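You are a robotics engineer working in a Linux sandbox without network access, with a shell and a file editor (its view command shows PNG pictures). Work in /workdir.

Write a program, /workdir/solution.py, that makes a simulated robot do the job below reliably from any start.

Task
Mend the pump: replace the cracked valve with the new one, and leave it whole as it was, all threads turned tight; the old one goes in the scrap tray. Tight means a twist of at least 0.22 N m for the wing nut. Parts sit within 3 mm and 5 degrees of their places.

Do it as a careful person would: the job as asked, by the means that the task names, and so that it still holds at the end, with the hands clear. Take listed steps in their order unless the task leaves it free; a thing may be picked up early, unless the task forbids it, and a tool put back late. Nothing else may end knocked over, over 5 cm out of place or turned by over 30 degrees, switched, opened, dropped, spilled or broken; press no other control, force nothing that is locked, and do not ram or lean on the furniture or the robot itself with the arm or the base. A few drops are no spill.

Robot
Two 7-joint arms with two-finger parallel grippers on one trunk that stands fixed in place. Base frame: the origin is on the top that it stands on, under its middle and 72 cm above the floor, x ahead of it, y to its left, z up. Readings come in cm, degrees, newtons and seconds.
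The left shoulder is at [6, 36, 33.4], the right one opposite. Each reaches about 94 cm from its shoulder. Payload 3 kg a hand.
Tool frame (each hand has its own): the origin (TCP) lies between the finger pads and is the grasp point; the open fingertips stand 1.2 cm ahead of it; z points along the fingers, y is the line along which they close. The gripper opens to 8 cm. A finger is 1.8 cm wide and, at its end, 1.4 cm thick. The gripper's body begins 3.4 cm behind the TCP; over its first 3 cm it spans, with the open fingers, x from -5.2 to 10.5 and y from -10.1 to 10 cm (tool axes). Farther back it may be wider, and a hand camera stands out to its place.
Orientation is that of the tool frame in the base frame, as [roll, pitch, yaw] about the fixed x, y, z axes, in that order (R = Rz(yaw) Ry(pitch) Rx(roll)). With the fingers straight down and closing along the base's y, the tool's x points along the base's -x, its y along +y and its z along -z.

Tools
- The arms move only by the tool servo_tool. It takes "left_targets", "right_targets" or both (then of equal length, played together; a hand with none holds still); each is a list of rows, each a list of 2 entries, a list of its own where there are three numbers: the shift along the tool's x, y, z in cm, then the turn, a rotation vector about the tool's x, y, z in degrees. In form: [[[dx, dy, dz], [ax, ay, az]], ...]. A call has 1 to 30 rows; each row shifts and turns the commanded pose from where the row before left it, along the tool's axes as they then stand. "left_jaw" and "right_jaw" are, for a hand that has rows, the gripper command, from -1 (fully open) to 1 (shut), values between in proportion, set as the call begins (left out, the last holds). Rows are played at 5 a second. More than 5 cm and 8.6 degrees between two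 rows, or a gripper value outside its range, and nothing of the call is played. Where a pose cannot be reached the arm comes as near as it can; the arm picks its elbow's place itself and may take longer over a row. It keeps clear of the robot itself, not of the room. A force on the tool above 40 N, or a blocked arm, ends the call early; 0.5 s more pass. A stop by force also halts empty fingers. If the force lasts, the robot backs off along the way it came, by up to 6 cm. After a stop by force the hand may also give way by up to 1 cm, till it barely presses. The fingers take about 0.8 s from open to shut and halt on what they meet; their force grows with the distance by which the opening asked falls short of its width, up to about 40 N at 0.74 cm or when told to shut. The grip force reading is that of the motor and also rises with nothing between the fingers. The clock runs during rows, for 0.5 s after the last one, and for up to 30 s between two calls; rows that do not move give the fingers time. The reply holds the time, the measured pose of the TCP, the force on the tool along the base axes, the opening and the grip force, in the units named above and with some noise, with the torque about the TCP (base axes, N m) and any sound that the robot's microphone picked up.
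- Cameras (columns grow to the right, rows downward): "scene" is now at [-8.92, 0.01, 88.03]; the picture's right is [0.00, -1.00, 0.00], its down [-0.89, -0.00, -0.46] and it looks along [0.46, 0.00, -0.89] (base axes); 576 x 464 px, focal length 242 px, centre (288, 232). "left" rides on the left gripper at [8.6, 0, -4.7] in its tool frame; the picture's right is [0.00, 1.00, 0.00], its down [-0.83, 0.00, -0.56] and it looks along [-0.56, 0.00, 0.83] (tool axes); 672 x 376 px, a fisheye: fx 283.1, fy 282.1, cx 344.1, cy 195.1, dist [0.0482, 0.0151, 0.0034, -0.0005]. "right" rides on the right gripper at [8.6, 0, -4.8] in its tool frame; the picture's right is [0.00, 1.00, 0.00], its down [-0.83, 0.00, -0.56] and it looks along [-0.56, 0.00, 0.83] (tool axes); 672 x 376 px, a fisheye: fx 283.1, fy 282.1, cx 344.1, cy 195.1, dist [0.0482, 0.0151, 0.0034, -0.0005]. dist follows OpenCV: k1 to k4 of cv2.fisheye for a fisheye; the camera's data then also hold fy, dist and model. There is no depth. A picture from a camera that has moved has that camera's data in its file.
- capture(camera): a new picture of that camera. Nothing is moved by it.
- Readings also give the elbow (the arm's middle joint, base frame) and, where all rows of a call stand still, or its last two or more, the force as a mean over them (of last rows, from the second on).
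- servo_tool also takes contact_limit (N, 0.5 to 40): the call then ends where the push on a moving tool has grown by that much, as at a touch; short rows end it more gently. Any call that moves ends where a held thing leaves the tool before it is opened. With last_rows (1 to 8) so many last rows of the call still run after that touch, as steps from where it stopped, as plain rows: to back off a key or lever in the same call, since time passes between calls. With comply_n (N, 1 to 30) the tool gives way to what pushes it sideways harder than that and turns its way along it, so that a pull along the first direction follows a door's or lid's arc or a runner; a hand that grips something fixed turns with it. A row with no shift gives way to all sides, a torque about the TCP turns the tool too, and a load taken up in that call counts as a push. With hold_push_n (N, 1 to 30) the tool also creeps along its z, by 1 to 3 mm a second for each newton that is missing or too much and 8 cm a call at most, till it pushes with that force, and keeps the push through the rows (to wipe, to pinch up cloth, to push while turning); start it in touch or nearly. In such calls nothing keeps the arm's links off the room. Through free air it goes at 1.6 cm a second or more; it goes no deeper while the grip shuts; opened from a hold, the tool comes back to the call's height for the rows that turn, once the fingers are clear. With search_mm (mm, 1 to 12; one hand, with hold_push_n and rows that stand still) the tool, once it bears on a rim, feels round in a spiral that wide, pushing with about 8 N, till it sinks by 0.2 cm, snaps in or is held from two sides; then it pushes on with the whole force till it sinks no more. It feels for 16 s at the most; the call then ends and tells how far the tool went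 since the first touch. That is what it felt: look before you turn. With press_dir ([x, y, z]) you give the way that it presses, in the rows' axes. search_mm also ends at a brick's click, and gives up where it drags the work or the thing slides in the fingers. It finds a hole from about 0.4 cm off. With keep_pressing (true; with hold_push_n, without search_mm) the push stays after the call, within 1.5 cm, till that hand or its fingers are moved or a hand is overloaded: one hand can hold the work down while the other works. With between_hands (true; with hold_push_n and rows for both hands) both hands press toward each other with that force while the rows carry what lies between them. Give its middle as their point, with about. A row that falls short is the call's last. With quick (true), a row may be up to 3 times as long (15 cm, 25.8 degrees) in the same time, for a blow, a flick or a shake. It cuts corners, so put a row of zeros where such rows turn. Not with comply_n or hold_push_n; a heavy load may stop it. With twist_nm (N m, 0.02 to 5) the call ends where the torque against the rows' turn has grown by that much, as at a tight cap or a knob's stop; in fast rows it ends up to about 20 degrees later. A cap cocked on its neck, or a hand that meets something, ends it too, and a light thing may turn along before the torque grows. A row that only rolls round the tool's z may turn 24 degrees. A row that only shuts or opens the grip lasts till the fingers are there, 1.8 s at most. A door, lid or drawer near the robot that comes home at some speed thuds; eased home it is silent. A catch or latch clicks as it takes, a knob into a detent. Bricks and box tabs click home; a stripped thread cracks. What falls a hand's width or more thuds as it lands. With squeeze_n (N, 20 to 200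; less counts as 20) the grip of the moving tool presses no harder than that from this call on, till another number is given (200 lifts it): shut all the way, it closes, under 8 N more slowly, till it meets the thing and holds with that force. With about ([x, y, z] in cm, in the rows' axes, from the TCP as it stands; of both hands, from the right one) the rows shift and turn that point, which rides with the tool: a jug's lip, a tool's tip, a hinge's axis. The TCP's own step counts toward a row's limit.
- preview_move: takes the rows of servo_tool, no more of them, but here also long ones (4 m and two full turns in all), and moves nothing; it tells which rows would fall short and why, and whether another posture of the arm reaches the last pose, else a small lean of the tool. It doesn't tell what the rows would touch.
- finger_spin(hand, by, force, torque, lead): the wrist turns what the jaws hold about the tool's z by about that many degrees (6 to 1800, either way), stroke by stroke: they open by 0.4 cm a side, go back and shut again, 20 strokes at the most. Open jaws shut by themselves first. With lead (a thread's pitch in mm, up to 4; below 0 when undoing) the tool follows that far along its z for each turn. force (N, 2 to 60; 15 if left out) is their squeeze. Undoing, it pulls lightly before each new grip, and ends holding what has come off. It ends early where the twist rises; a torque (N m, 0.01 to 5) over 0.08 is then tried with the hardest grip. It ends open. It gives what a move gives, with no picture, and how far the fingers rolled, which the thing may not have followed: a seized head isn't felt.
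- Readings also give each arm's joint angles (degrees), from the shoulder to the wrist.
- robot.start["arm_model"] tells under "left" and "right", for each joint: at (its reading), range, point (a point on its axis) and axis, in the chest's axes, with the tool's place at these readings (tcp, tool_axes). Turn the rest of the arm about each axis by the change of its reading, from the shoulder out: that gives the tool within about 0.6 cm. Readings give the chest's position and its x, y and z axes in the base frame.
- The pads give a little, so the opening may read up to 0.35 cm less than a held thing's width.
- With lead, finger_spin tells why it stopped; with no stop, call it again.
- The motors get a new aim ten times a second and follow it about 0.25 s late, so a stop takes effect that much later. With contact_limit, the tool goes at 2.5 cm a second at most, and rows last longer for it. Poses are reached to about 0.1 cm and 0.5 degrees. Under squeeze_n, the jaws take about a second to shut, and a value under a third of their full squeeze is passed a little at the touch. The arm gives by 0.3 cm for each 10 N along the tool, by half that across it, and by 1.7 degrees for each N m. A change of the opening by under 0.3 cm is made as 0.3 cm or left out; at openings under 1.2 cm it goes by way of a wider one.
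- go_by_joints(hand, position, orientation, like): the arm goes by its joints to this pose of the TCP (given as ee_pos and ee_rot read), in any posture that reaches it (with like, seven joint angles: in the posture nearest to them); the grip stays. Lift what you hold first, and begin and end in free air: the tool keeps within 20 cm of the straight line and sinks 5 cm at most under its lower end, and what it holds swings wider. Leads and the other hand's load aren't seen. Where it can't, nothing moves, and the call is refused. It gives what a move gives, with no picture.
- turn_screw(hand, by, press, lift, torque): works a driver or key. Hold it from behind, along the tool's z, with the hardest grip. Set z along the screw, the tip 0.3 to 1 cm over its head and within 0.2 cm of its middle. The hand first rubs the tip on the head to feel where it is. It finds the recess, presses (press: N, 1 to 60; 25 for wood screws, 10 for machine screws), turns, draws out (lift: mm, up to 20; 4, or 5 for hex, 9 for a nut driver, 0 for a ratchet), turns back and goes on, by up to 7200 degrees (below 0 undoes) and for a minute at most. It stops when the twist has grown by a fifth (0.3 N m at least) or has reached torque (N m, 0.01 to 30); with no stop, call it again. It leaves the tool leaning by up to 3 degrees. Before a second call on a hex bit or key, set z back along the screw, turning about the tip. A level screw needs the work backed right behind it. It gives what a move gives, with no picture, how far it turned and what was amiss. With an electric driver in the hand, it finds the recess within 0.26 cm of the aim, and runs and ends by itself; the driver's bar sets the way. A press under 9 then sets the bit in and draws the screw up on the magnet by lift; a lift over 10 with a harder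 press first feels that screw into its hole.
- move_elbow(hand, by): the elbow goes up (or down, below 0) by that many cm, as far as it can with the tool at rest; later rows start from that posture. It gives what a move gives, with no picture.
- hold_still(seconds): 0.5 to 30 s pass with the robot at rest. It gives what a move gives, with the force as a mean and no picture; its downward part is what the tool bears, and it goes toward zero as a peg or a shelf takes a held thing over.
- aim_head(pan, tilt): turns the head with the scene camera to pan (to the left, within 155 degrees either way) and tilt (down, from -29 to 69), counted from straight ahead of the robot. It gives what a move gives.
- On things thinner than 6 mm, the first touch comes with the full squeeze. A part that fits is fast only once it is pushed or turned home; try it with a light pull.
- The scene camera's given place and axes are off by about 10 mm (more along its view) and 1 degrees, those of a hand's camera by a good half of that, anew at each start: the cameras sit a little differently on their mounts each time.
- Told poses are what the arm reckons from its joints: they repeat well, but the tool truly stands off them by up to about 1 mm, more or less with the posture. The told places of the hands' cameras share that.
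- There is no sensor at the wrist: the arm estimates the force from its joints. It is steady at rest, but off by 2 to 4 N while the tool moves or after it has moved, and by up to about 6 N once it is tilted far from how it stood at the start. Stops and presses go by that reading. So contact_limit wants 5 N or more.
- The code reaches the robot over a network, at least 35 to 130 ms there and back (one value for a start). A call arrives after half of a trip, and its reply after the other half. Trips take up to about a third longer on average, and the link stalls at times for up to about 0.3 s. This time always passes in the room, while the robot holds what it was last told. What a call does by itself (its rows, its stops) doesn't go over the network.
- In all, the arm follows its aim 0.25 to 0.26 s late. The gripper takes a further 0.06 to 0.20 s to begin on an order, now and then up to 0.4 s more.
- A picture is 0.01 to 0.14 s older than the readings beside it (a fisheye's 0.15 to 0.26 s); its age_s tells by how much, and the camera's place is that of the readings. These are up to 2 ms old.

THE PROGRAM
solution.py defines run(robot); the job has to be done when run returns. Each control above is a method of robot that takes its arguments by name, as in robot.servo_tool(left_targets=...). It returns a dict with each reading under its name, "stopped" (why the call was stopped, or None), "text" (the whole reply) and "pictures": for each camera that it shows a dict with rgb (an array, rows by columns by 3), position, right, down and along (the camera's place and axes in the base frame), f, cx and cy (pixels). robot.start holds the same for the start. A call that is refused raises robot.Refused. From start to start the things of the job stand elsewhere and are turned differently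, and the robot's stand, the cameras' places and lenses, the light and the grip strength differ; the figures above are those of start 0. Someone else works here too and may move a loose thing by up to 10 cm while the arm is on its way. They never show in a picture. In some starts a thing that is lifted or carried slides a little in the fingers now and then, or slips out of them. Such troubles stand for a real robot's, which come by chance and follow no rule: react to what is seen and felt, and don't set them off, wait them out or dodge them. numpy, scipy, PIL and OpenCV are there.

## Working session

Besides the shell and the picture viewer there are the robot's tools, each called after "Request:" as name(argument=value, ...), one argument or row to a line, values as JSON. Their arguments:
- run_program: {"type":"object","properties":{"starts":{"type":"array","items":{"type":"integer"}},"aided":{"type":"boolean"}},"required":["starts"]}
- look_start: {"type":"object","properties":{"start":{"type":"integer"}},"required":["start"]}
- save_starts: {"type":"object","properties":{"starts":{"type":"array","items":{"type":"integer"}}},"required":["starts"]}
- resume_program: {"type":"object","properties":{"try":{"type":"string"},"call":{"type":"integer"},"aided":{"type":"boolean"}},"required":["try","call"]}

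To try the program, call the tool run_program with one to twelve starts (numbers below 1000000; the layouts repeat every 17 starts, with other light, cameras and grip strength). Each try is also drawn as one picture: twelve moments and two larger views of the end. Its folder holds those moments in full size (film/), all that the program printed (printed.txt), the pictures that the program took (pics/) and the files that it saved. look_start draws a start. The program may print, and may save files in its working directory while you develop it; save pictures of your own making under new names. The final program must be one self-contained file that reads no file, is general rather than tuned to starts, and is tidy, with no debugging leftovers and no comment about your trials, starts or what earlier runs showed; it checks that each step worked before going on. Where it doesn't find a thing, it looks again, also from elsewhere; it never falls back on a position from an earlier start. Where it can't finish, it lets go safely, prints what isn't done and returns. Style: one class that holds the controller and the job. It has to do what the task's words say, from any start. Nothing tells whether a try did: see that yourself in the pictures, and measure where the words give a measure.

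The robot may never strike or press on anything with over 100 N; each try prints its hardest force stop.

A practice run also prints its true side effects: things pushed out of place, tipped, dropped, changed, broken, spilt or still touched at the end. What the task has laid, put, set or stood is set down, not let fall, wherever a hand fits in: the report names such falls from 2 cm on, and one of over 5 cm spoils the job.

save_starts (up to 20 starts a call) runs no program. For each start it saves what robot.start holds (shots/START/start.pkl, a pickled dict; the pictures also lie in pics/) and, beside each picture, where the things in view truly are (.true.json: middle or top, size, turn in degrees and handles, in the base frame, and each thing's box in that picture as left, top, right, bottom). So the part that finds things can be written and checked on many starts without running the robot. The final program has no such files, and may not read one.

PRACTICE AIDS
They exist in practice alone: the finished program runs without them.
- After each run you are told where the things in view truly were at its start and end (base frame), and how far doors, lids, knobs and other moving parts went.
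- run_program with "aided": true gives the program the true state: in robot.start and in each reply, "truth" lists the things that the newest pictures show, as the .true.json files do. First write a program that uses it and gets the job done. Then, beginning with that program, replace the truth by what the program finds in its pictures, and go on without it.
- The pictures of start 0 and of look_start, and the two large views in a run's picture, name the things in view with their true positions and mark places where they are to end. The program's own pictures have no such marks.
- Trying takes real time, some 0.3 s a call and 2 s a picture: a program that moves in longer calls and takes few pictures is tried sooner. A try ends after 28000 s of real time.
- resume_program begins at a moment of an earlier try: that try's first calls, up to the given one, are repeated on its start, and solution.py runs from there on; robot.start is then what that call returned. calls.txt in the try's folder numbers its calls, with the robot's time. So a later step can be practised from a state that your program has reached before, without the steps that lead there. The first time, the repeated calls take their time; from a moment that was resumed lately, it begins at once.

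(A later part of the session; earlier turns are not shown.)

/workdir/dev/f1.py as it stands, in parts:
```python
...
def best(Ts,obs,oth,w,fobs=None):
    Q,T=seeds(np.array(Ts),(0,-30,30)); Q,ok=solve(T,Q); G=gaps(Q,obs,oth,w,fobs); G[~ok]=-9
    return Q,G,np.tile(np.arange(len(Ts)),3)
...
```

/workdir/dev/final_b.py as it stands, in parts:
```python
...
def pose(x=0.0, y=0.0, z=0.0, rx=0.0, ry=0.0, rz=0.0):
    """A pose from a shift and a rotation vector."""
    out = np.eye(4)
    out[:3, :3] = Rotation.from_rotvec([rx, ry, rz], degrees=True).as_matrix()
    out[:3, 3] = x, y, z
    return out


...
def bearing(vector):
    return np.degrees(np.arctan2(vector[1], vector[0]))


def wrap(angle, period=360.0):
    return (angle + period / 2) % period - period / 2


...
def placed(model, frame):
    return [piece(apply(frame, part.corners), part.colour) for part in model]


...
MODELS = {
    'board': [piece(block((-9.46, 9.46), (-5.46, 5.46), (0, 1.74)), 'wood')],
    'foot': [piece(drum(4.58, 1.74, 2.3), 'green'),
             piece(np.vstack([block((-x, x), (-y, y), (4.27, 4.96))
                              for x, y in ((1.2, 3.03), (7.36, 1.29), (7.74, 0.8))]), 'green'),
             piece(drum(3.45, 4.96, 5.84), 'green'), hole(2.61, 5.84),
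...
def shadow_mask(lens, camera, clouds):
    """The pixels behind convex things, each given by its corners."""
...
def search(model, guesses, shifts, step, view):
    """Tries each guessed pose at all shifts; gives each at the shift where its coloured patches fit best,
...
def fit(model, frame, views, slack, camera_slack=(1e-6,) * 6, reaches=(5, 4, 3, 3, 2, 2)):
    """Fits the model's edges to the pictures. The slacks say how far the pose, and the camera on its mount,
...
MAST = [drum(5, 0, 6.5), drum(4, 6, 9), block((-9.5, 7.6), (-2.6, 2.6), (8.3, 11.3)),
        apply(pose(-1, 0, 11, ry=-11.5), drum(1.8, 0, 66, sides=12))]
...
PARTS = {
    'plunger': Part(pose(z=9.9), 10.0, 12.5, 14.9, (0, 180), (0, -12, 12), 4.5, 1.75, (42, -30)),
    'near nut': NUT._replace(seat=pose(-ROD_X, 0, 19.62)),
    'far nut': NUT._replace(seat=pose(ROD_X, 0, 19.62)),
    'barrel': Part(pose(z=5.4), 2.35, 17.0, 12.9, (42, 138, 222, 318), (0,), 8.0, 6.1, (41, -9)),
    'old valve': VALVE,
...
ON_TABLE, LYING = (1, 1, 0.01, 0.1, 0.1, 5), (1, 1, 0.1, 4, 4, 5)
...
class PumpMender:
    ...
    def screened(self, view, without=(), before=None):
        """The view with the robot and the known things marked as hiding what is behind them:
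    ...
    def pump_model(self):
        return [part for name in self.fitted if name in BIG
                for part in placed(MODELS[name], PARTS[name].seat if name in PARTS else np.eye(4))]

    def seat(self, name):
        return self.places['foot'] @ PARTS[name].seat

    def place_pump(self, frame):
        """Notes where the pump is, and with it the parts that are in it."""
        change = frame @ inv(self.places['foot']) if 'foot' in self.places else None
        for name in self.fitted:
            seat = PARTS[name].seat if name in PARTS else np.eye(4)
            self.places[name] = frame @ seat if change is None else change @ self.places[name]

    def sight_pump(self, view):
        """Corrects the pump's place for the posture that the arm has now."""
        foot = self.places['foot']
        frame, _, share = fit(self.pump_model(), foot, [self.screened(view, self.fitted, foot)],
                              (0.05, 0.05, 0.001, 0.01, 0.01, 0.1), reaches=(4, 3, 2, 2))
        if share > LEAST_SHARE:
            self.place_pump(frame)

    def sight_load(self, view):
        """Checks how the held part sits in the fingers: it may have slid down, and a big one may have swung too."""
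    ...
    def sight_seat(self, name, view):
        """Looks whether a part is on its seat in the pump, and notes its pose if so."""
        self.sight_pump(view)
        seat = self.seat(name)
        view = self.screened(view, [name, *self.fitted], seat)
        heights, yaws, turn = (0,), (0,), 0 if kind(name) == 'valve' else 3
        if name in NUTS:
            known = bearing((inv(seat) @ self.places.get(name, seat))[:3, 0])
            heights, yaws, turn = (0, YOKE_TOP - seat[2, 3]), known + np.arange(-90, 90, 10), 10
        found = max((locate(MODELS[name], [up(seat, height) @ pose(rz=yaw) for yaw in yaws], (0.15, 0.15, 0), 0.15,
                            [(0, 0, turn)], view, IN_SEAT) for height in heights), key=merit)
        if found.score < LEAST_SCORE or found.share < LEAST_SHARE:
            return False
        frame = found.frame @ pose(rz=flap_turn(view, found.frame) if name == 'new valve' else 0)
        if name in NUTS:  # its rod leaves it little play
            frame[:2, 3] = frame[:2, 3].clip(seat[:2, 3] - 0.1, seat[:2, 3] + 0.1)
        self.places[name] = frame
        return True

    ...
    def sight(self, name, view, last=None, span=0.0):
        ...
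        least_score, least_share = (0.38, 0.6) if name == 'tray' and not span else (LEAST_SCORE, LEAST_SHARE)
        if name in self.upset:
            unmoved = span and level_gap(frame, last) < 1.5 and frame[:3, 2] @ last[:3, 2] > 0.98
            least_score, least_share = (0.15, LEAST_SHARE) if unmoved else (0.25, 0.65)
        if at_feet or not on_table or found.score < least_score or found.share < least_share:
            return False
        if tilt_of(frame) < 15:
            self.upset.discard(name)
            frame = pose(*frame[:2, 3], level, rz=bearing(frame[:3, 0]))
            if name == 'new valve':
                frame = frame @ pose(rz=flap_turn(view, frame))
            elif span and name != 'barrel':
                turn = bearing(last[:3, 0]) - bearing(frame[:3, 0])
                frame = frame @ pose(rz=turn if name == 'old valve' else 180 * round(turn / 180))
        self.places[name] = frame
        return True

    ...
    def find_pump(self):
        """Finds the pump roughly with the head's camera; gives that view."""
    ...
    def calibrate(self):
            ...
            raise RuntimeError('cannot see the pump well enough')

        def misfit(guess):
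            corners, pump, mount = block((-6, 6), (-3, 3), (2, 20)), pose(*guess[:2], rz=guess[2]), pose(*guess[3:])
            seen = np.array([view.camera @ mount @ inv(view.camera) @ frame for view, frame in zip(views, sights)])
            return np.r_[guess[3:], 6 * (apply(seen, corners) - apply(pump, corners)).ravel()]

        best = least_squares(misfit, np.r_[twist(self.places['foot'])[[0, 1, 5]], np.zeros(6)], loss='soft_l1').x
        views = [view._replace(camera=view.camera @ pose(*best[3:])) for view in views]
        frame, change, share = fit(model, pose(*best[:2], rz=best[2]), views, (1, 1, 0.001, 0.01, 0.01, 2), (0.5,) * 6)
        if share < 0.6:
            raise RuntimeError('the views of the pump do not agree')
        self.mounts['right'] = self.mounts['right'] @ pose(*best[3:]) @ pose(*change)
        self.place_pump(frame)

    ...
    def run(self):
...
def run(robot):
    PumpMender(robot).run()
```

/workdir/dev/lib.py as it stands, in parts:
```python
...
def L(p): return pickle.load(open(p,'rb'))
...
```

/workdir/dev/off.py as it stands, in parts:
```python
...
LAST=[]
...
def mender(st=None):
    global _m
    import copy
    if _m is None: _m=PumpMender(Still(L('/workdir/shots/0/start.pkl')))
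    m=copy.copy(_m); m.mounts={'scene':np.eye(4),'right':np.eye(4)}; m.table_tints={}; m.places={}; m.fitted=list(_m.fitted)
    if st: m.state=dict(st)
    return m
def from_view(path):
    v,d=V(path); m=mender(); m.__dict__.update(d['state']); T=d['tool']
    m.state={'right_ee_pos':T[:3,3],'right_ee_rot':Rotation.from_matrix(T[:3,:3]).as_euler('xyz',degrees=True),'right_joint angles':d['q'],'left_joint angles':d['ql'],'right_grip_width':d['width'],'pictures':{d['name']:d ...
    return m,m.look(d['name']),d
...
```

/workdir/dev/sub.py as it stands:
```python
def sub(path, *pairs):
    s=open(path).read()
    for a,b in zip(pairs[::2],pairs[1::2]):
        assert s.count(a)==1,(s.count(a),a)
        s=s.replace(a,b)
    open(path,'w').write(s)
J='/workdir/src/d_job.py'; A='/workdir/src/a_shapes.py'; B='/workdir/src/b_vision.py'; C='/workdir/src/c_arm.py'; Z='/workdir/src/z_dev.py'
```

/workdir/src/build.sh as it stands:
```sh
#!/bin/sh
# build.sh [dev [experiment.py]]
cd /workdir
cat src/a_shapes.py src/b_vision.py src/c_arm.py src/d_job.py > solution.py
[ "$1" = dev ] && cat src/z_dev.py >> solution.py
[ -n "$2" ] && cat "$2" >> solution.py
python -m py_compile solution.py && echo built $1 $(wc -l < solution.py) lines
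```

```bash
cd /workdir; cat dev/lim.sh; cat src/b_vision.py
```

```text
#!/bin/sh
# lim.sh limit snap [experiment]
cd /workdir; src/build.sh dev $3; sed -i "s/LOG, LIMIT = None, 1300/LOG, LIMIT = None, $1/" solution.py; echo /workdir/runs/$2.pkl > dev/resume.txt

# ----------------------------------------------------------------------------------------- vision

View = namedtuple('View', 'lens camera image colours robot hidden')
Outline = namedtuple('Outline', 'points outward colours')
Sighting = namedtuple('Sighting', 'frame score share')

# log(R/G), log(G/B) and log(G), each less that of the table top: means and spreads
COLOURS = {
    'table': ((-0.02, -0.05, -0.25), (0.07, 0.13, 0.5)),
    'green': ((-0.45, 0.1, -1.2), (0.2, 0.25, 0.6)),
    'shaded green': ((-0.12, 0.42, -1.5), (0.1, 0.15, 0.4)),
    'wood': ((0.19, 0.22, -0.6), (0.07, 0.12, 0.5)),
    'brass': ((0.2, 0.8, -0.8), (0.13, 0.3, 0.7)),
    'orange': ((0.38, 0.35, -0.7), (0.11, 0.2, 0.5)),
    'rust': ((0.48, 0.09, -0.9), (0.12, 0.13, 0.55)),
    'rubber': ((0.08, -0.1, -1.35), (0.1, 0.14, 0.5)),
}


def tints(image):
    logs = np.log(image + 6)
    return np.stack([logs[..., 0] - logs[..., 1], logs[..., 1] - logs[..., 2], logs[..., 1]], -1)


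def colour_chances(image, table, rim):
    """For each colour, a picture of how likely each pixel is to have it.
    Steel and paper only show by being darker, and bluer, than what is around them."""
    seen = tints(cv2.GaussianBlur(image, (0, 0), 0.6)) - table
    fits = np.array([np.exp(-0.5 * (((seen - mean) / spread) ** 2).sum(-1)) for mean, spread in COLOURS.values()])
    rims = cv2.morphologyEx(seen[..., 2], cv2.MORPH_BLACKHAT, np.ones((rim, rim), np.uint8))
    grey = -6 * seen[..., :2].sum(-1)
    chances = dict(zip(COLOURS, fits / (fits.sum(0) + 0.02)))
    return dict(chances, green=chances['green'] + chances['shaded green'], paper=grey.clip(-0.5, 1.5),
                steel=(2.5 * rims).clip(max=0.6) + 0.6 * grey.clip(-0.5, 2.5))


def project(lens, points):
    """Pixels of points in the camera's frame, and whether they are in the picture."""
    across = np.hypot(points[..., 0], points[..., 1]) + 1e-9
    angle = np.arctan2(across, points[..., 2])
    if 'dist' in lens:
        scale = angle * np.polyval([*lens['dist'][::-1], 1], angle.clip(max=1.5) ** 2) / across
    else:
        scale = np.tan(angle.clip(max=1.4)) / across
    pixels = points[..., :2] * scale[..., None] * (lens['f'], lens.get('fy', lens['f'])) + (lens['cx'], lens['cy'])
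    size = np.array(lens['rgb'].shape[1::-1])
    return pixels, (angle < 1.03) & ((pixels > 3) & (pixels < size - 4)).all(-1)


def shadow_mask(lens, camera, clouds):
    """The pixels behind convex things, each given by its corners."""
    mask = np.zeros(lens['rgb'].shape[:2], np.uint8)
    for cloud in clouds:
        points = apply(inv(camera), cloud)
        if (points[:, 2] > 0).mean() > 0.5:
            cv2.fillConvexPoly(mask, cv2.convexHull(project(lens, points)[0].round().astype(np.int32)), 1)
    return cv2.dilate(mask, np.ones((3, 3), np.uint8)) > 0


def in_sight(view, points):
    """Row and column of points in the base frame, and whether nothing known hides them."""
    pixels, seen = project(view.lens, apply(inv(view.camera), points))
    cells = tuple(np.moveaxis((pixels * seen[..., None]).round().astype(int), -1, 0)[::-1])
    return cells, seen & ~view.hidden[cells]


def depths(model, eye, points):
    """Where the rays from the eye enter each piece: 1 is at the point, infinity a miss."""
    out = []
    for part in model:
        normals, offsets = part.planes[:, :3], part.planes[:, 3] + 0.02
        rate = (points - eye) @ normals.T
        cross = -(normals @ eye + offsets) / (rate + 1e-12)
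        enter, leave = np.where(rate < 0, cross, 0).max(1), np.where(rate < 0, np.inf, cross).min(1)
        out.append(np.where(enter < leave, enter, np.inf))
    return np.array(out)


def outline(model, frame, view, spacing):
    """Points on the model's visible edges, so many pixels apart, each with a one pixel step off its piece."""
    eye = (inv(frame) @ view.camera)[:, 3]
    edges, owners = [], []
    for index, part in enumerate(model):
        facing = part.sides @ eye > 0
        crease = (part.sides[:, 0, :3] * part.sides[:, 1, :3]).sum(1) < 0.7
        edges.append(part.edges[(facing.sum(1) == 1) | (facing.all(1) & crease)])
        owners += [index] * len(edges[-1])
    edges, eye = np.concatenate(edges), eye[:3]
    rays = unit(edges - eye)
    run = np.r_[0, np.cumsum(np.linalg.norm(rays[:, 1] - rays[:, 0], axis=1)) * view.lens['f'] / spacing]
    at = np.interp(np.arange(0.5, run[-1]), run, np.arange(len(run)))
    first, last = np.moveaxis(edges[at.astype(int)], 1, 0)
    owners = np.array(owners)[at.astype(int)]
    points = first + (last - first) * (at % 1)[:, None]
    outward = unit(np.cross(points - eye, last - first))
    middles = np.array([part.corners.mean(0) for part in model])[owners]
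    outward *= (np.sign(((points - middles) * outward).sum(1)) * np.linalg.norm(points - eye, axis=1))[:, None]
    seen = depths(model, eye, points).min(0) > 1
    colours = np.array([part.colour for part in model])[owners]
    return Outline(points[seen], outward[seen] / view.lens['f'], colours[seen])


def colour_probes(model, frame, view, gap):
    """Pairs of points, gap pixels within and without the model's coloured patches, and each patch's colour."""
    line = outline(model, frame, view, 1.5 * gap)
    pairs = line.points + np.array([-gap, gap])[:, None, None] * line.outward
    eye = (inv(frame) @ view.camera)[:3, 3]
    names = np.array([part.colour for part in model] + [''])
    within, without = (names[np.r_[depths(model, eye, side), np.full((1, len(side)), 9)].argmin(0)] for side in pairs)
    useful = (within == line.colours) & (without != line.colours) & (line.colours != '')
    return apply(frame, pairs[:, useful]), line.colours[useful]


def search(model, guesses, shifts, step, view):
    """Tries each guessed pose at all shifts; gives each at the shift where its coloured patches fit best,
    with a score up to 1, the best first."""
    distance = np.linalg.norm(guesses[0][:3, 3] - view.camera[:3, 3])
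    gap = max(1.3, step * view.lens['f'] / distance)
    names = sorted({part.colour for part in model} - {''})
    chances = np.array([cv2.GaussianBlur(view.colours[name], (0, 0), gap / 2.5) for name in names])

    def scores(pairs, colours, moves):
        cells, seen = in_sight(view, pairs + moves[:, None, None])
        found, seen = chances[(np.searchsorted(names, colours), *cells)], seen.all(1)
        return ((found[:, 0] - found[:, 1]).clip(-1, 1) * seen).sum(1) / np.maximum(seen.sum(1), 0.6 * len(colours) + 2)

    best = []
    for guess in guesses:
        pairs, colours = colour_probes(model, guess, view, gap)
        likely = shifts
        for probes, kept in ((6, 4000), (24, 100), (len(colours) + 1, 1)):
            if len(likely) > kept or kept == 1:
                few = slice(0, None, len(colours) // probes + 1)
                score = np.concatenate([scores(pairs[:, few], colours[few], some)
                                        for some in np.array_split(likely, len(likely) // 2000 + 1)])
                likely = likely[np.argsort(-score)[:kept]]
        best.append((pose(*likely[0]) @ guess, score.max()))
    return sorted(best, key=lambda found: -found[1])


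def nearest_edges(image, pixels, normals, reach):
    """How far along its normal each pixel is from an edge in the picture, and that edge's contrast."""
    steps = np.arange(-reach - 1.5, reach + 1.6, 0.5)
    profile = 0
    for aside in (-1.2, 0, 1.2):
        start = pixels + aside * normals[:, ::-1] * (1, -1)
        grid = (start[:, None] + steps[:, None] * normals[:, None]).astype(np.float32)
        profile = profile + cv2.remap(image, grid, None, cv2.INTER_CUBIC, borderMode=cv2.BORDER_REPLICATE) / 3
    slope = np.linalg.norm(profile[:, 4:] - profile[:, :-4], axis=2)
    contrast = (slope / (np.linalg.norm(profile[:, 4:] + profile[:, :-4], axis=2) / 2 + 30))[:, 1:-1]
    before, here, after, steps = slope[:, :-2], slope[:, 1:-1], slope[:, 2:], steps[3:-3]
    contrast = contrast * ((here >= before) & (here > after))
    best = np.arange(len(here)), (contrast.clip(max=0.3) * np.exp(-0.5 * (steps / (0.6 * reach)) ** 2)).argmax(1)
    bend = np.minimum(before[best] - 2 * here[best] + after[best], -1e-6)
    return steps[best[1]] + 0.25 * ((before[best] - after[best]) / bend).clip(-1, 1), contrast[best]


def fit(model, frame, views, slack, camera_slack=(1e-6,) * 6, reaches=(5, 4, 3, 3, 2, 2)):
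    """Fits the model's edges to the pictures. The slacks say how far the pose, and the camera on its mount,
    may be off. Gives the pose, the camera's change and the share of edges that were found."""
    prior = np.diag(1 / np.r_[slack, camera_slack] ** 2)
    change = np.zeros(12)
    for reach in reaches:
        normal, pull, found = prior.copy(), -prior @ change, [False]
        now = nudged(frame, change[:6])
        for view in views:
            line = outline(model, now, view, 3.0)
            seen = in_sight(view, apply(now, line.points))[1]
            if not seen.any():
                continue
            to_camera = inv(view.camera @ pose(*change[6:]))
            points, outward = apply(now, line.points[seen]), line.outward[seen] @ now[:3, :3].T
            local = apply(to_camera, points)
            pixels = project(view.lens, local)[0]
            along = unit(np.cross(local, outward @ to_camera[:3, :3].T))
            normals = unit(project(view.lens, local + 0.01 * along)[0] - pixels)[:, ::-1] * (1, -1)
            offsets, contrast = nearest_edges(view.image, pixels, normals, reach)
            rate = np.stack([((project(view.lens, local + 1e-4 * axis)[0] - pixels) * normals).sum(1) / 1e-4
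                             for axis in np.eye(3)], 1)
            in_base = rate @ to_camera[:3, :3]
            slopes = np.c_[in_base, np.radians(np.cross(points - now[:3, 3], in_base)),
                           -rate, -np.radians(np.cross(local, rate))]
            scale = max(0.6, reach / 3)
            weights = ((contrast - 0.03) / 0.15).clip(0, 1) / (1 + (offsets / scale) ** 2) ** 2 / (3 * scale ** 2)
            normal += slopes.T @ (slopes * weights[:, None])
            pull += slopes.T @ (weights * offsets)
            found += list((np.abs(offsets) < 1.2) & (contrast > 0.05))
        change += np.linalg.solve(normal, pull)
    return nudged(frame, change[:6]), change[6:], np.mean(found)


def locate(model, guesses, spans, step, turns, view, slack, rivals=1):
    """Searches round the guesses; for so many of the best, narrows the shift and the turns (rotation vectors)
    down and fits the edges. Gives the winner's pose, the score of its colours and the share of its edges."""
    def narrowed(frame, score):
        for part, turn in product((1 / 2, 1 / 4, 1 / 8), turns):
            turned = [nudged(frame, np.r_[0, 0, 0, turn] * part * count) for count in (0, -1, 1, -2, 2)]
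            shifts = lattice(np.minimum(spans, 2 * step * part), step * part)
            frame, score = search(model, turned, shifts, step * part, view)[0]
        frame, _, share = fit(model, frame, [view], slack)
        return Sighting(frame, score, share)

    best = search(model, guesses, lattice(spans, step), step, view)[:rivals]
    return max((narrowed(*found) for found in best), key=merit)


def merit(sighting):
    return sighting.score + 2 * sighting.share


def flap_turn(view, frame):
    """How far the new valve is turned from this frame: the cut round its flap is a dark ring, open at the hinge."""
    rings = np.array([drum(radius, 0.36, 0.36, sides=360)[:360] for radius in np.arange(1.6, 2.0, 0.04)])
    eye = (inv(frame) @ view.camera)[:3, 3]
    seen = in_sight(view, apply(frame, rings))[1].all(0) & (depths(MODELS['new valve'], eye, rings[0]).min(0) > 1)
    pixels = project(view.lens, apply(inv(view.camera) @ frame, rings))[0].astype(np.float32)
    light = cv2.remap(view.image, pixels, None, cv2.INTER_CUBIC).sum(-1) + 10
    depth = 1 - light.min(0) / np.minimum(light[0], light[-1])
    usual = np.percentile(depth[seen], 65) if seen.any() else 0
    cut = (depth.clip(max=usual) - usual / 2) * seen
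    hinge = np.abs(wrap(np.arange(360) - np.arange(360)[:, None] - 270)) < 32
    return np.argmin(hinge @ cut)
```

```bash
cd /workdir; python -c "
from PIL import Image
a=Image.open('runs/049_start201/pics/001_scene.png').crop((150,170,390,350)).resize((960,720),Image.LANCZOS)
ims=[Image.open(f'runs/049_start201/pics/0{n}_right.png').resize((504,282)) for n in (12,18,24)]
W=Image.new('RGB',(1464,846)); W.paste(a,(0,0))
for i,m in enumerate(ims): W.paste(m,(960,282*i))
W.save('dev/v.png')"
```

```text
(no output)
```

View /workdir/dev/v.png

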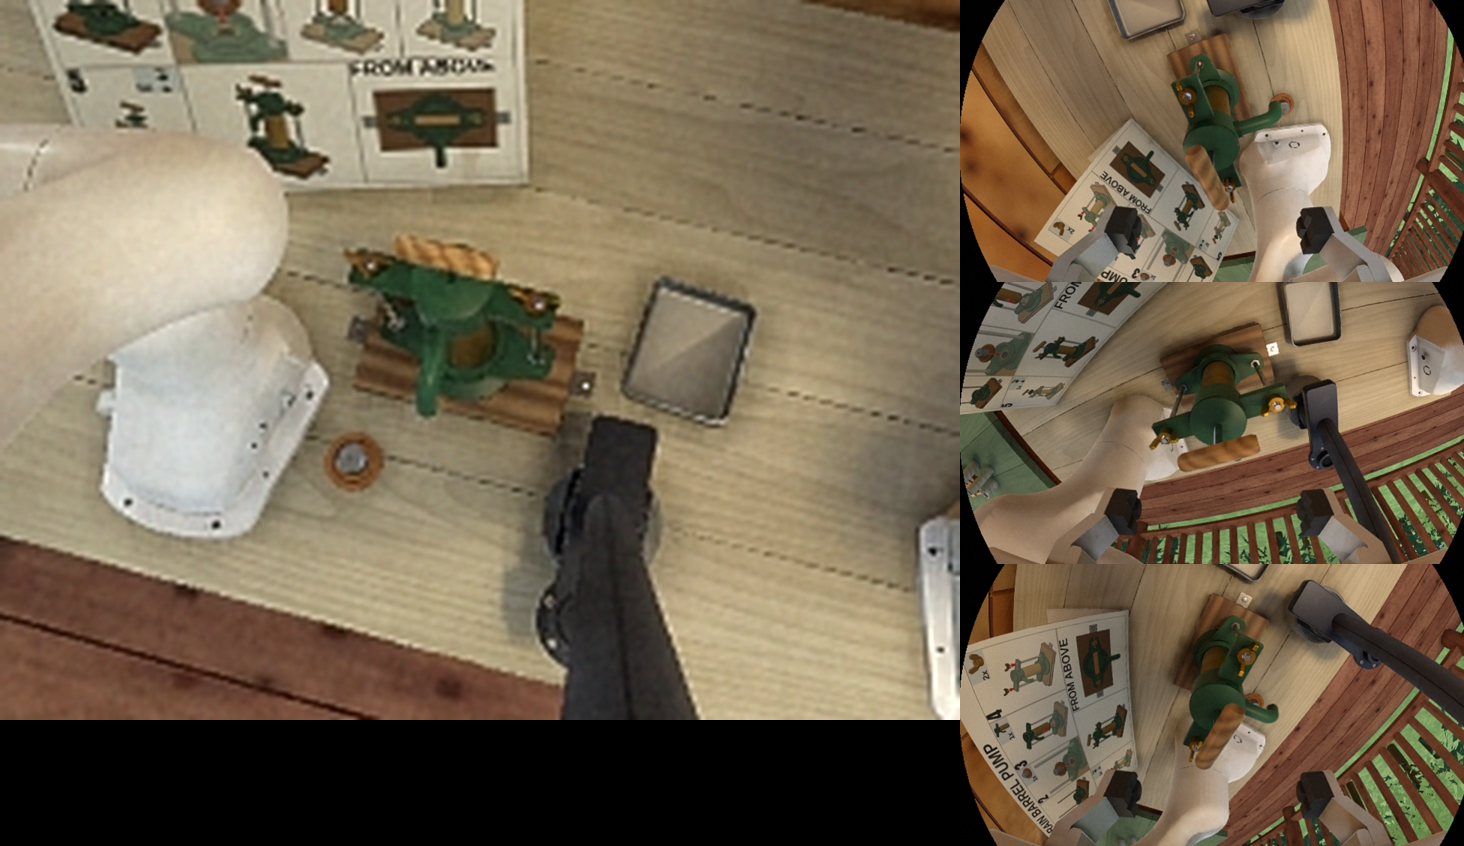

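```bash
cd /workdir; dev/lim.sh 32 none
```

```text
built dev 1711 lines
```

Request:
run_program(
  starts=[201],
  aided=true,
)

```text
start 201: the program ran to its end; ended at 33 s after 27 calls; force stops 0; side effects: none; picture: runs/050_start201/film.png
truly, at the start (base frame, cm): new valve middle [0.3, 22.4, 1.1], turned -159.0 degrees; pump barrel middle [8.9, 15.0, 12.6], turned -90.0 degrees; pump plunger middle [12.0, 15.0, 17.9], turned -90.0 degrees; wing nut middle [12.0, 21.4, 20.1], turned -90.0 degrees; wing nut middle [12.0, 8.6, 20.1], turned -90.0 degrees; scrap top [17.1, -4.4, 0.4], turned -5.0 degrees; leaflet middle [33.8, 37.0, 13.3], turned -74.0 degrees
truly, at the end (base frame, cm): new valve middle [0.3, 22.4, 1.1], turned -159.0 degrees; pump barrel middle [8.9, 15.0, 12.6], turned -90.0 degrees; pump plunger middle [12.0, 15.0, 17.9], turned -90.0 degrees; wing nut middle [12.0, 21.4, 20.1], turned -90.0 degrees; wing nut middle [12.0, 8.6, 20.1], turned -90.0 degrees; scrap top [17.1, -4.4, 0.4], turned -5.0 degrees; scrap tray middle [17.1, -4.4, 1.1], turned -5.0 degrees; leaflet middle [33.8, 37.0, 13.3], turned -74.0 degrees
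CRASH KeyError('out of time')
```

```bash
cd /workdir; grep -E "locate|calibrated|sight" runs/050_start201/log.txt | cut -c1-170 | head; cat dev/off.py
```

```text
      locate ? span (26, 36, 0) -> [ 11.05  14.61  -0.    -0.02   0.04 -90.2 ] score 0.44 share 0.78 cpu 1.0
      locate ? span (6, 6, 2.4) -> [ 11.82  15.02  -0.16   0.14   0.42 -90.22] score 0.47 share 0.75 cpu 0.6
      locate ? span (6, 6, 2.4) -> [ 12.    14.96  -0.21  -0.25   0.21 -90.19] score 0.47 share 0.79 cpu 0.6
      locate ? span (6, 6, 2.4) -> [ 11.9   14.93  -0.1   -0.23   0.44 -90.02] score 0.42 share 0.79 cpu 0.6
      calibrated [ 11.97  15.07   0.    -0.     0.   -90.26] mount [ 0.07  0.38 -0.02  0.34 -0.26 -0.08]
      locate ? span (33, 45, 0) -> [ 32.01  36.68   9.32   0.01  -0.02 105.6 ] score 0.93 share 0.93 cpu 0.4
      sight leaflet [33.33 37.05  0.  ] yaw 106 tilt 0 
      locate ? span (16.5, 15, 0) -> [ -4.71 -47.01   0.67  -0.    -0.   -12.07] score 0.25 share 0.39 cpu 0.0
      locate ? span (16.5, 15, 0) -> [11.69  6.01  0.66  0.   -0.   12.03] score 0.00 share 0.83 cpu 0.0
      locate ? span (16.5, 15, 0) -> [ 0.35 22.3   0.66  0.    0.   -7.36] score 0.34 share 0.93 cpu 0.0
"""offline: the real class on saved pictures"""
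exec(open('/workdir/dev/lib.py').read()); exec(open('/workdir/src/d_job.py').read())
LAST=[]
_locate=locate
def locate(*a):
    t=time.time(); r=_locate(*a); LAST.append((r,time.time()-t)); return r
def last():
    (T,sc,sh),t=LAST[-1]; return f'{twist(T)[[0,1,2,5]].round(2)} tilt {tilt_of(T):.1f} sc {sc:.2f} sh {sh:.2f} {t:.1f}s'
class Still:
    def __init__(s,start): s.start=start
    def capture(s,camera): return {}
    def hold_still(s,**k): return {}
_m=None
def mender(st=None):
    global _m
    import copy
    if _m is None: _m=PumpMender(Still(L('/workdir/shots/0/start.pkl')))
    m=copy.copy(_m); m.mounts={'scene':np.eye(4),'right':np.eye(4)}; m.table_tints={}; m.places={}; m.fitted=list(_m.fitted)
    if st: m.state=dict(st)
    return m
def from_view(path):
    v,d=V(path); m=mender(); m.__dict__.update(d['state']); T=d['tool']
    m.state={'right_ee_pos':T[:3,3],'right_ee_rot':Rotation.from_matrix(T[:3,:3]).as_euler('xyz',degrees=True),'right_joint angles':d['q'],'left_joint angles':d['ql'],'right_grip_width':d['width'],'pictures':{d['name']:d['lens']}}
    return m,m.look(d['name']),d
def from_shot(i):
    m=mender(L(f'/workdir/shots/{i}/start.pkl')); d=things(i); view=m.find_pump(); rough=m.places['foot']; exact=pose(*d['pump plunger']['centre'][:2],rz=90); m.place_pump(exact)
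    seen,true=(unit(apply(inv(view.camera)@f,(0,0,12))) for f in(rough,exact)); turn=pose(0,0,0,*np.degrees(np.cross(seen,true)))
    return m,view._replace(camera=view.camera@turn),d
```

```bash
cd /workdir; cat dev/lib.py | head -30; cat > dev/t_flip.py <<'E'
exec(open('/workdir/dev/off.py').read())
import glob,re
def one(run):
    txt=open(run+'/log.txt').read()
    c=re.search(r'calibrated \[([^\]]*)\] mount \[([^\]]*)\]',txt)
    if not c: return
    ns=re.findall(r'view_(\d+) right',txt[:c.start()])[-3:]
    f=pose(*map(float,c[1].split())); mt=pose(*map(float,c[2].split())); f=pose(*f[:2,3],rz=bearing(f[:3,0])%180)
    views=[]
    try:
        for n in ns:
            m,v,d=from_view(f'{run}/view_{n}.pkl'); v=m.screened(v,m.fitted,m.places['foot']); views.append(v._replace(camera=v.camera@mt))
    except Exception as e: return
    model=m.pump_model(); spout=placed(MODELS['barrel'][-2:],PARTS['barrel'].seat); out=[]
    for t in (0,180):
        g=f@pose(rz=t)
        out.append([fit(model,g,views,(1,1,.001,.01,.01,2),(.5,)*6)[2],np.mean([search(model,[g],np.zeros((1,3)),.3,v)[0][1] for v in views]),np.mean([search(spout,[g],np.zeros((1,3)),.3,v)[0][1] for v in views]),fit(spout,g,views,(.01,)*6)[2]])
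    return run,np.array(out)
if __name__=='__main__':
    from multiprocessing import Pool
    R=[r for r in Pool(2).map(one,sorted(glob.glob('runs/0[2-5]*')if 0 else [g[:-8] for g in glob.glob('runs/0[2-5]*/log.txt')])) if r]
    A=np.array([r[1] for r in R]); D=A[:,0]-A[:,1]
    print(len(R)); print('right min',A[:,0].min(0),'wrong max',A[:,1].max(0),'diff min',D.min(0),'mean',D.mean(0)); print(R[-1])
E
export OMP_NUM_THREADS=1; time python dev/t_flip.py
```

```text
import pickle,json,sys,glob,time
exec(''.join(open(f'/workdir/src/{n}.py').read() for n in ('a_shapes','b_vision','c_arm')))
np.set_printoptions(precision=2,suppress=True,linewidth=200)
def L(p): return pickle.load(open(p,'rb'))
def told(p):
    T=np.eye(4); T[:3,:3]=Rotation.from_matrix(np.column_stack([p['right'],p['down'],p['along']])).as_matrix(); T[:3,3]=p['position']; return T
def grid(*spans):
    return np.stack(np.meshgrid(*spans,indexing='ij'),-1).reshape(-1,len(spans))
def mkview(p,mount=np.eye(4),clouds=(),table=None):
    im=cv2.GaussianBlur(p['rgb'].astype(np.float32),(0,0),0.6); C=told(p)@mount
    v=View(p,C,im,None,(),shadow_mask(p,C,clouds))
    if table is None:
        cells,seen=in_sight(v,grid(np.arange(0,46,1.),np.arange(-40,20,1.),[0]))
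        table=np.median(tints(im[cells][seen]),0)
    return v._replace(colours=colour_chances(im,table,25 if 'dist' in p else 7)),table
def draw(v,items,s=2,col=(255,0,255)):
    im=cv2.resize(v.lens['rgb'][:,:,::-1],None,fx=s,fy=s,interpolation=cv2.INTER_CUBIC)
    for model,T in items:
        ln=outline(model,T,v,3/s*1.5); P=apply(T,ln.points); px,_=project(v.lens,apply(inv(v.camera),P))
        for u in px[in_sight(v,P)[1]]: cv2.circle(im,tuple(np.round(((u+.5)*s-.5)*16).astype(int)),10,col,-1,cv2.LINE_AA,4)
    return im
PAL={'table':(180,200,200),'green':(0,200,0),'wood':(30,80,140),'brass':(0,230,255),'orange':(0,120,255),'rust':(0,0,200),'rubber':(120,0,120),'steel':(255,120,0),'paper':(255,255,255)}
def classes(v): return sum(v.colours[k][...,None]*np.array(c) for k,c in PAL.items() if k in v.colours).astype(np.uint8)
def montage(ims,cols,out='/tmp/a.png'):
    H=max(i.shape[0] for i in ims); W=max(i.shape[1] for i in ims); M=np.zeros((H*((len(ims)+cols-1)//cols),W*cols,3),np.uint8)
    for k,i in enumerate(ims): M[H*(k//cols):H*(k//cols)+i.shape[0],W*(k%cols):W*(k%cols)+i.shape[1]]=i
    cv2.imwrite(out,M)
def things(i):
    d={}
    for t in json.load(open(f'/workdir/shots/{i}/pics/000_scene.true.json'))['things']: d.setdefault(t['name'],t)
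67
right min [0.73 0.52 0.33 0.4 ] wrong max [0.81 0.56 0.04 0.32] diff min [0.02 0.06 0.31 0.08] mean [0.04 0.08 0.35 0.23]
('runs/050_start201', array([[0.82, 0.57, 0.37, 0.47],
       [0.78, 0.5 , 0.02, 0.28]]))
real	0m39.378s
user	1m9.407s
sys	0m1.315s
```

```bash
cd /workdir; cat > dev/t_flip2.py <<'E'
exec(open('/workdir/dev/off.py').read())
import glob,re
def one(run):
    out=[]; n=None
    for l in open(run+'/log.txt'):
        v=re.match(r'   view_(\d+) (\w+)(.*)',l)
        if v: n,cam,truth=v[1],v[2],v[3]
        s=re.match(r'      sight barrel \[([^\]]*)\] yaw (\S+) tilt 0',l); t=l.startswith('      seat barrel [')
        if s or t:
            try: m,v,d=from_view(f'{run}/view_{n}.pkl')
            except Exception: continue
            g=pose(*map(float,s[1].split()),rz=float(s[2])) if s else m.seat('barrel')
            v=m.screened(v,['barrel','tray'] if s else ['barrel',*m.fitted],g); r=[]
            for turn in (0,180):
                h=g@pose(rz=turn); sp=MODELS['barrel'][-2:]
                sc=search(MODELS['barrel'],[h],np.zeros((1,3)),.2,v)[0][1]
                r+=[search(sp,[h],np.zeros((1,3)),.3,v)[0][1],sc+2*fit(MODELS['barrel'],h,[v],ON_TABLE)[2]]
            tr=re.search(r'barrel\[[^\]]*\]/(\S+)/',truth)
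            out.append((run[5:],n,cam,'table' if s else 'seat',np.array(r),None if not tr else round(wrap(float(tr[1])+180-bearing(g[:3,0])))))
    return out
if __name__=='__main__':
    from multiprocessing import Pool
    R=sum(Pool(2).map(one,[g[:-8] for g in glob.glob('runs/0[2-5]*/log.txt')]),[])
    for k in ('table','seat'):
        S=[r for r in R if r[3]==k]; A=np.array([r[4] for r in S]); print(k,len(S),'spout diff pct',np.percentile(A[:,0]-A[:,2],[0,2,10,50]),'merit diff',np.percentile(A[:,1]-A[:,3],[0,2,10,50]))
        for r in sorted(S,key=lambda r:r[4][1]-r[4][3])[:5]: print('  ',r)
        for r in sorted(S,key=lambda r:r[4][0]-r[4][2])[:5]: print('  s',r)
        print('flipped',[r for r in S if r[5] is not None and abs(r[5])>20])
E
export OMP_NUM_THREADS=1; time python dev/t_flip2.py
```

```text
table 119 spout diff pct [-0.36  0.05  0.35  0.47] merit diff [-0.11  0.11  0.32  0.4 ]
   ('023_start141', '271', 'right', 'table', array([0.53, 2.18, 0.  , 2.29]), 0)
   ('041_start146', '287', 'right', 'table', array([0.43, 2.02, 0.05, 1.92]), -1)
   ('041_start146', '270', 'right', 'table', array([0.59, 2.  , 0.05, 1.89]), 0)
   ('022_start123', '298', 'right', 'table', array([-0.  ,  1.06, -0.05,  0.94]), -86)
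   ('022_start123', '257', 'right', 'table', array([0.07, 1.23, 0.01, 1.11]), -89)
  s ('041_start146', '263', 'right', 'table', array([-0.12,  2.24,  0.24,  1.99]), -180)
  s ('022_start123', '300', 'right', 'table', array([0.  , 1.11, 0.17, 0.96]), -97)
  s ('022_start123', '298', 'right', 'table', array([-0.  ,  1.06, -0.05,  0.94]), -86)
  s ('022_start129', '149', 'right', 'table', array([0.06, 2.28, 0.01, 2.01]), 0)
  s ('022_start123', '257', 'right', 'table', array([0.07, 1.23, 0.01, 1.11]), -89)
flipped [('041_start146', '263', 'right', 'table', array([-0.12,  2.24,  0.24,  1.99]), -180), ('022_start123', '257', 'right', 'table', array([0.07, 1.23, 0.01, 1.11]), -89), ('022_start123', '259', 'right', 'table', array([ 0.17,  1.27, -0.01,  1.15]), -90), ('022_start123', '298', 'right', 'table', array([-0.  ,  1.06, -0.05,  0.94]), -86), ('022_start123', '300', 'right', 'table', array([0.  , 1.11, 0.17, 0.96]), -97)]
seat 42 spout diff pct [0.4  0.41 0.49 0.53] merit diff [0.13 0.24 0.29 0.34]
   ('022_start123', '216', 'right', 'seat', array([ 0.52,  0.76, -0.02,  0.63]), 0)
   ('041_start146', '308', 'right', 'seat', array([0.51, 2.09, 0.02, 1.83]), 0)
   ('028_start156', '228', 'right', 'seat', array([ 0.54,  1.99, -0.01,  1.71]), 1)
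   ('029_start146', '226', 'right', 'seat', array([ 0.49,  1.91, -0.  ,  1.62]), 0)
   ('028_start110', '251', 'right', 'seat', array([ 0.52,  1.99, -0.  ,  1.7 ]), 0)
  s ('043_start172', '248', 'right', 'seat', array([ 0.38,  1.93, -0.01,  1.63]), 0)
  s ('025_start152', '247', 'right', 'seat', array([ 0.4 ,  2.05, -0.02,  1.72]), 0)
  s ('029_start163', '257', 'right', 'seat', array([ 0.48,  2.04, -0.01,  1.68]), 0)
  s ('041_start146', '308', 'right', 'seat', array([0.51, 2.09, 0.02, 1.83]), 0)
  s ('029_start146', '226', 'right', 'seat', array([ 0.49,  1.91, -0.  ,  1.62]), 0)
flipped []
real	0m21.476s
user	0m37.525s
sys	0m1.578s
```

View /workdir/runs/049_start200/film.png

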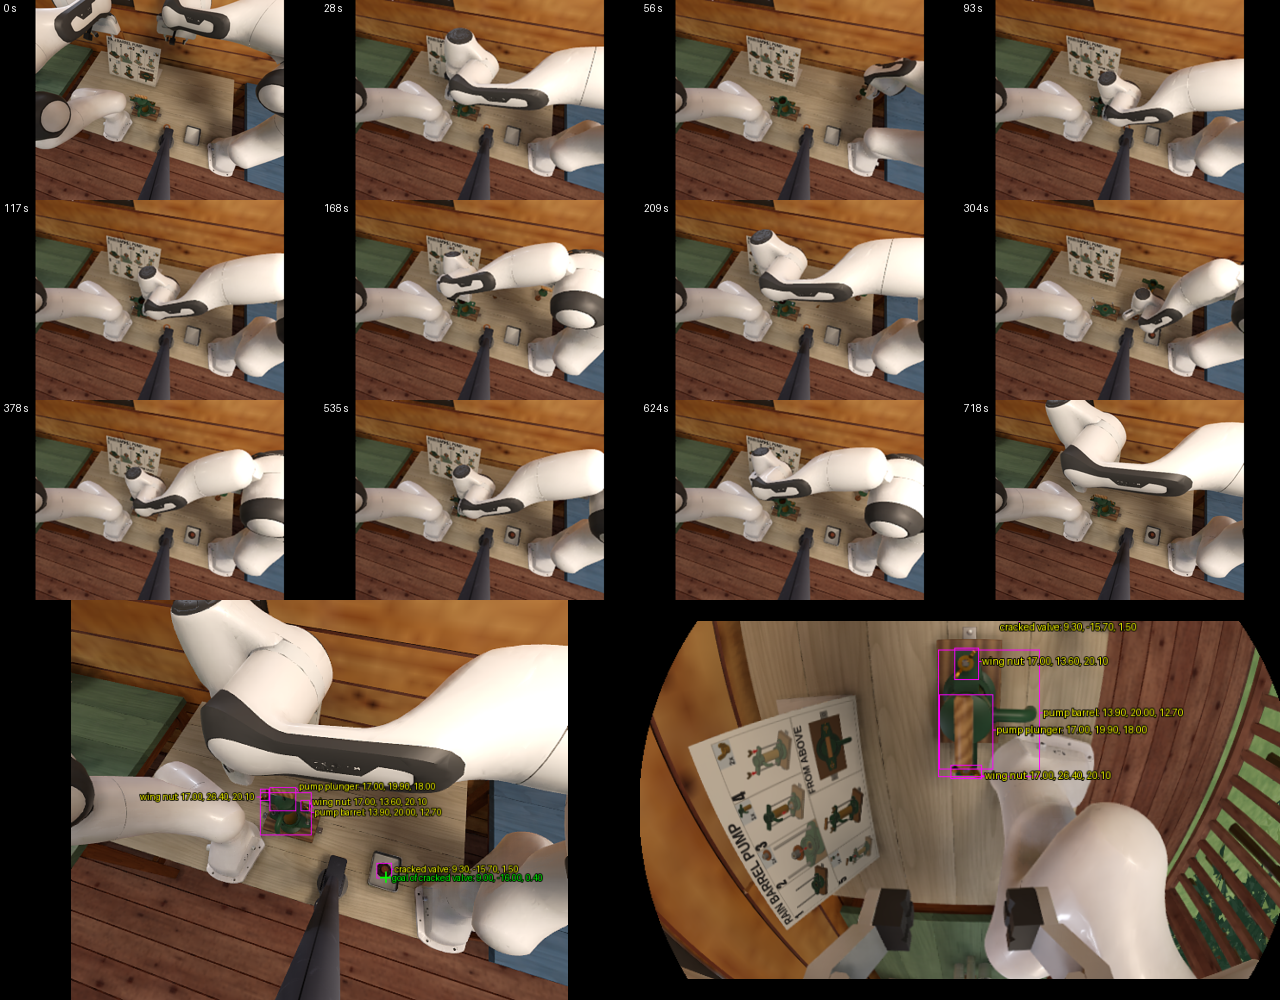

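```bash
cd /workdir; cat > /tmp/e.py <<'E'
exec(open('/workdir/dev/sub.py').read())
sub(B,'''def flap_turn(view, frame):''','''def spout_turn(views, frame):
    """The half turn that a barrel needs if its spout shows on the other side; the rest looks alike both ways."""
    here, opposite = (np.mean([search(MODELS['barrel'][-2:], [frame @ pose(rz=turn)], np.zeros((1, 3)), 0.3, view)[0][1]
                               for view in views]) for turn in (0, 180))
    return 180 if opposite > here + 0.1 else 0


def flap_turn(view, frame):''')
sub(J,'''                self.place_pump(frame)
                return view
''','''                self.place_pump(frame @ pose(rz=spout_turn([view], frame @ PARTS['barrel'].seat)))
                return view
''','''        views = [view._replace(camera=view.camera @ pose(*best[3:])) for view in views]
''','''        views = [view._replace(camera=view.camera @ pose(*best[3:])) for view in views]
        best[2] += spout_turn(views, pose(*best[:2], rz=best[2]) @ PARTS['barrel'].seat)
''','''        frame = found.frame @ pose(rz=flap_turn(view, found.frame) if name == 'new valve' else 0)
''','''        frame = faced(name, view, found.frame)
''','''            frame = pose(*frame[:2, 3], level, rz=bearing(frame[:3, 0]))
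            if name == 'new valve':
                frame = frame @ pose(rz=flap_turn(view, frame))
            elif span and name != 'barrel':
''','''            frame = faced(name, view, pose(*frame[:2, 3], level, rz=bearing(frame[:3, 0])))
            if span and name not in ('new valve', 'barrel'):
''')
s=open(B).read()
s+='''

def faced(name, view, frame):
    """The frame of an upright part, turned to where its spout or its flap is seen to be."""
    if name == 'barrel':
        return frame @ pose(rz=spout_turn([view], frame))
    return frame @ pose(rz=flap_turn(view, frame) if name == 'new valve' else 0)
'''
open(B,'w').write(s)
E
python /tmp/e.py; cat > dev/t_flip3.py <<'E'
exec(open('/workdir/dev/off.py').read())
import os
def one(i):
    m=mender(L(f'/workdir/shots/{i}/start.pkl')); view=m.find_pump(); f=m.places['foot']; raw=LAST[-1][0]
    view=view._replace(hidden=shadow_mask(view.lens, view.camera, view.robot[len(MAST):]))
    return i,round(bearing(raw.frame[:3,0])),round(bearing(f[:3,0])),round(raw.score,2),[round(search(MODELS['barrel'][-2:],[f@PARTS['barrel'].seat@pose(rz=t)],np.zeros((1,3)),.3,view)[0][1],2) for t in (0,180)]
if __name__=='__main__':
    from multiprocessing import Pool
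    R=Pool(2).map(one,sorted(int(x) for x in os.listdir('shots') if x.isdigit()))
    print(len(R),'raw wrong',[r for r in R if abs(r[1]-90)>20],'final wrong',[r for r in R if abs(r[2]-90)>20]); print(sorted(R,key=lambda r:r[4][0]-r[4][1])[:5], min(r[3] for r in R))
E
export OMP_NUM_THREADS=1; python dev/t_flip3.py; ls runs/049_start200/pics | grep png | tr '\n' ' '
```

```text
17 raw wrong [] final wrong []
[(4, 90, 90, np.float64(0.46), [np.float64(0.23), np.float64(-0.0)]), (2, 91, 91, np.float64(0.49), [np.float64(0.3), np.float64(-0.0)]), (6, 90, 90, np.float64(0.53), [np.float64(0.3), np.float64(-0.0)]), (7, 89, 89, np.float64(0.5), [np.float64(0.32), np.float64(-0.0)]), (10, 91, 91, np.float64(0.51), [np.float64(0.32), np.float64(-0.01)])] 0.46
000_left.png 000_right.png 000_scene.png 001_scene.png 009_right.png 015_right.png 024_right.png 032_right.png 047_right.png 054_right.png 065_right.png 087_right.png 093_right.png 105_right.png 112_right.png 118_right.png 139_right.png 144_right.png 156_right.png 163_right.png 168_right.png 180_right.png 186_right.png 192_right.png 203_right.png 205_right.png 211_right.png 217_right.png 228_right.png 234_right.png 242_right.png 251_right.png 255_right.png 259_right.png 263_right.png 268_right.png 277_right.png 282_right.png 292_right.png 295_right.png 302_right.png 306_right.png 311_right.png 321_right.png 324_right.png 328_right.png 332_right.png 337_right.png 354_right.png 360_right.png 370_right.png 374_right.png 379_right.png 383_right.png 389_right.png 407_right.png 413_right.png 437_right.png 442_right.png 457_right.png 463_right.png 478_right.png 483_right.png 500_right.png 508_right.png 520_right.png 524_right.png 536_right.png 541_right.png 545_right.png 
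```

```bash
cd /workdir; cat > dev/t_flip4.py <<'E'
exec(open('/workdir/dev/off.py').read())
import glob
def one(p):
    try: m,v,d=from_view(p)
    except Exception: return
    if d['name']!='scene' or m.places: return
    view=m.find_pump(); f=m.places['foot']; raw=LAST[-1][0]
    view=view._replace(hidden=shadow_mask(view.lens, view.camera, view.robot[len(MAST):]))
    return p[5:17],round(bearing(raw.frame[:3,0])),round(bearing(f[:3,0])),round(float(raw.score),2),[round(float(search(MODELS['barrel'][-2:],[f@PARTS['barrel'].seat@pose(rz=t)],np.zeros((1,3)),.3,view)[0][1]),2) for t in (0,180)]
if __name__=='__main__':
    from multiprocessing import Pool
    R=[r for r in Pool(2).map(one,glob.glob('runs/*/view_1.pkl')) if r]
    print(len(R),'raw wrong',[r for r in R if abs(r[1]-90)>20],'final wrong',[r for r in R if abs(r[2]-90)>20]); print(sorted(R,key=lambda r:r[4][0]-r[4][1])[:5], min(r[3] for r in R))
E
export OMP_NUM_THREADS=1; python dev/t_flip4.py; python -c "
from PIL import Image,ImageDraw
ns=[263,268,277,282,292,295,302,306,311,321,324,536]
W=Image.new('RGB',(1440,1076))
for i,n in enumerate(ns):
    m=Image.open(f'runs/049_start200/pics/{n}_right.png').resize((480,269)); ImageDraw.Draw(m).text((3,3),str(n),fill='yellow'); W.paste(m,(480*(i%3),269*(i//3)))
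W.save('dev/v.png')"
```

```text
92 raw wrong [('050_start201', -90, 90, 0.44, [0.28, -0.0])] final wrong []
[('019_start106', 90, 90, 0.5, [0.18, -0.0]), ('048_start174', 90, 90, 0.46, [0.2, 0.0]), ('022_start123', 90, 90, 0.45, [0.2, 0.0]), ('014_start4/v', 89, 89, 0.54, [0.23, -0.0]), ('028_start157', 90, 90, 0.43, [0.23, -0.0])] 0.43
```

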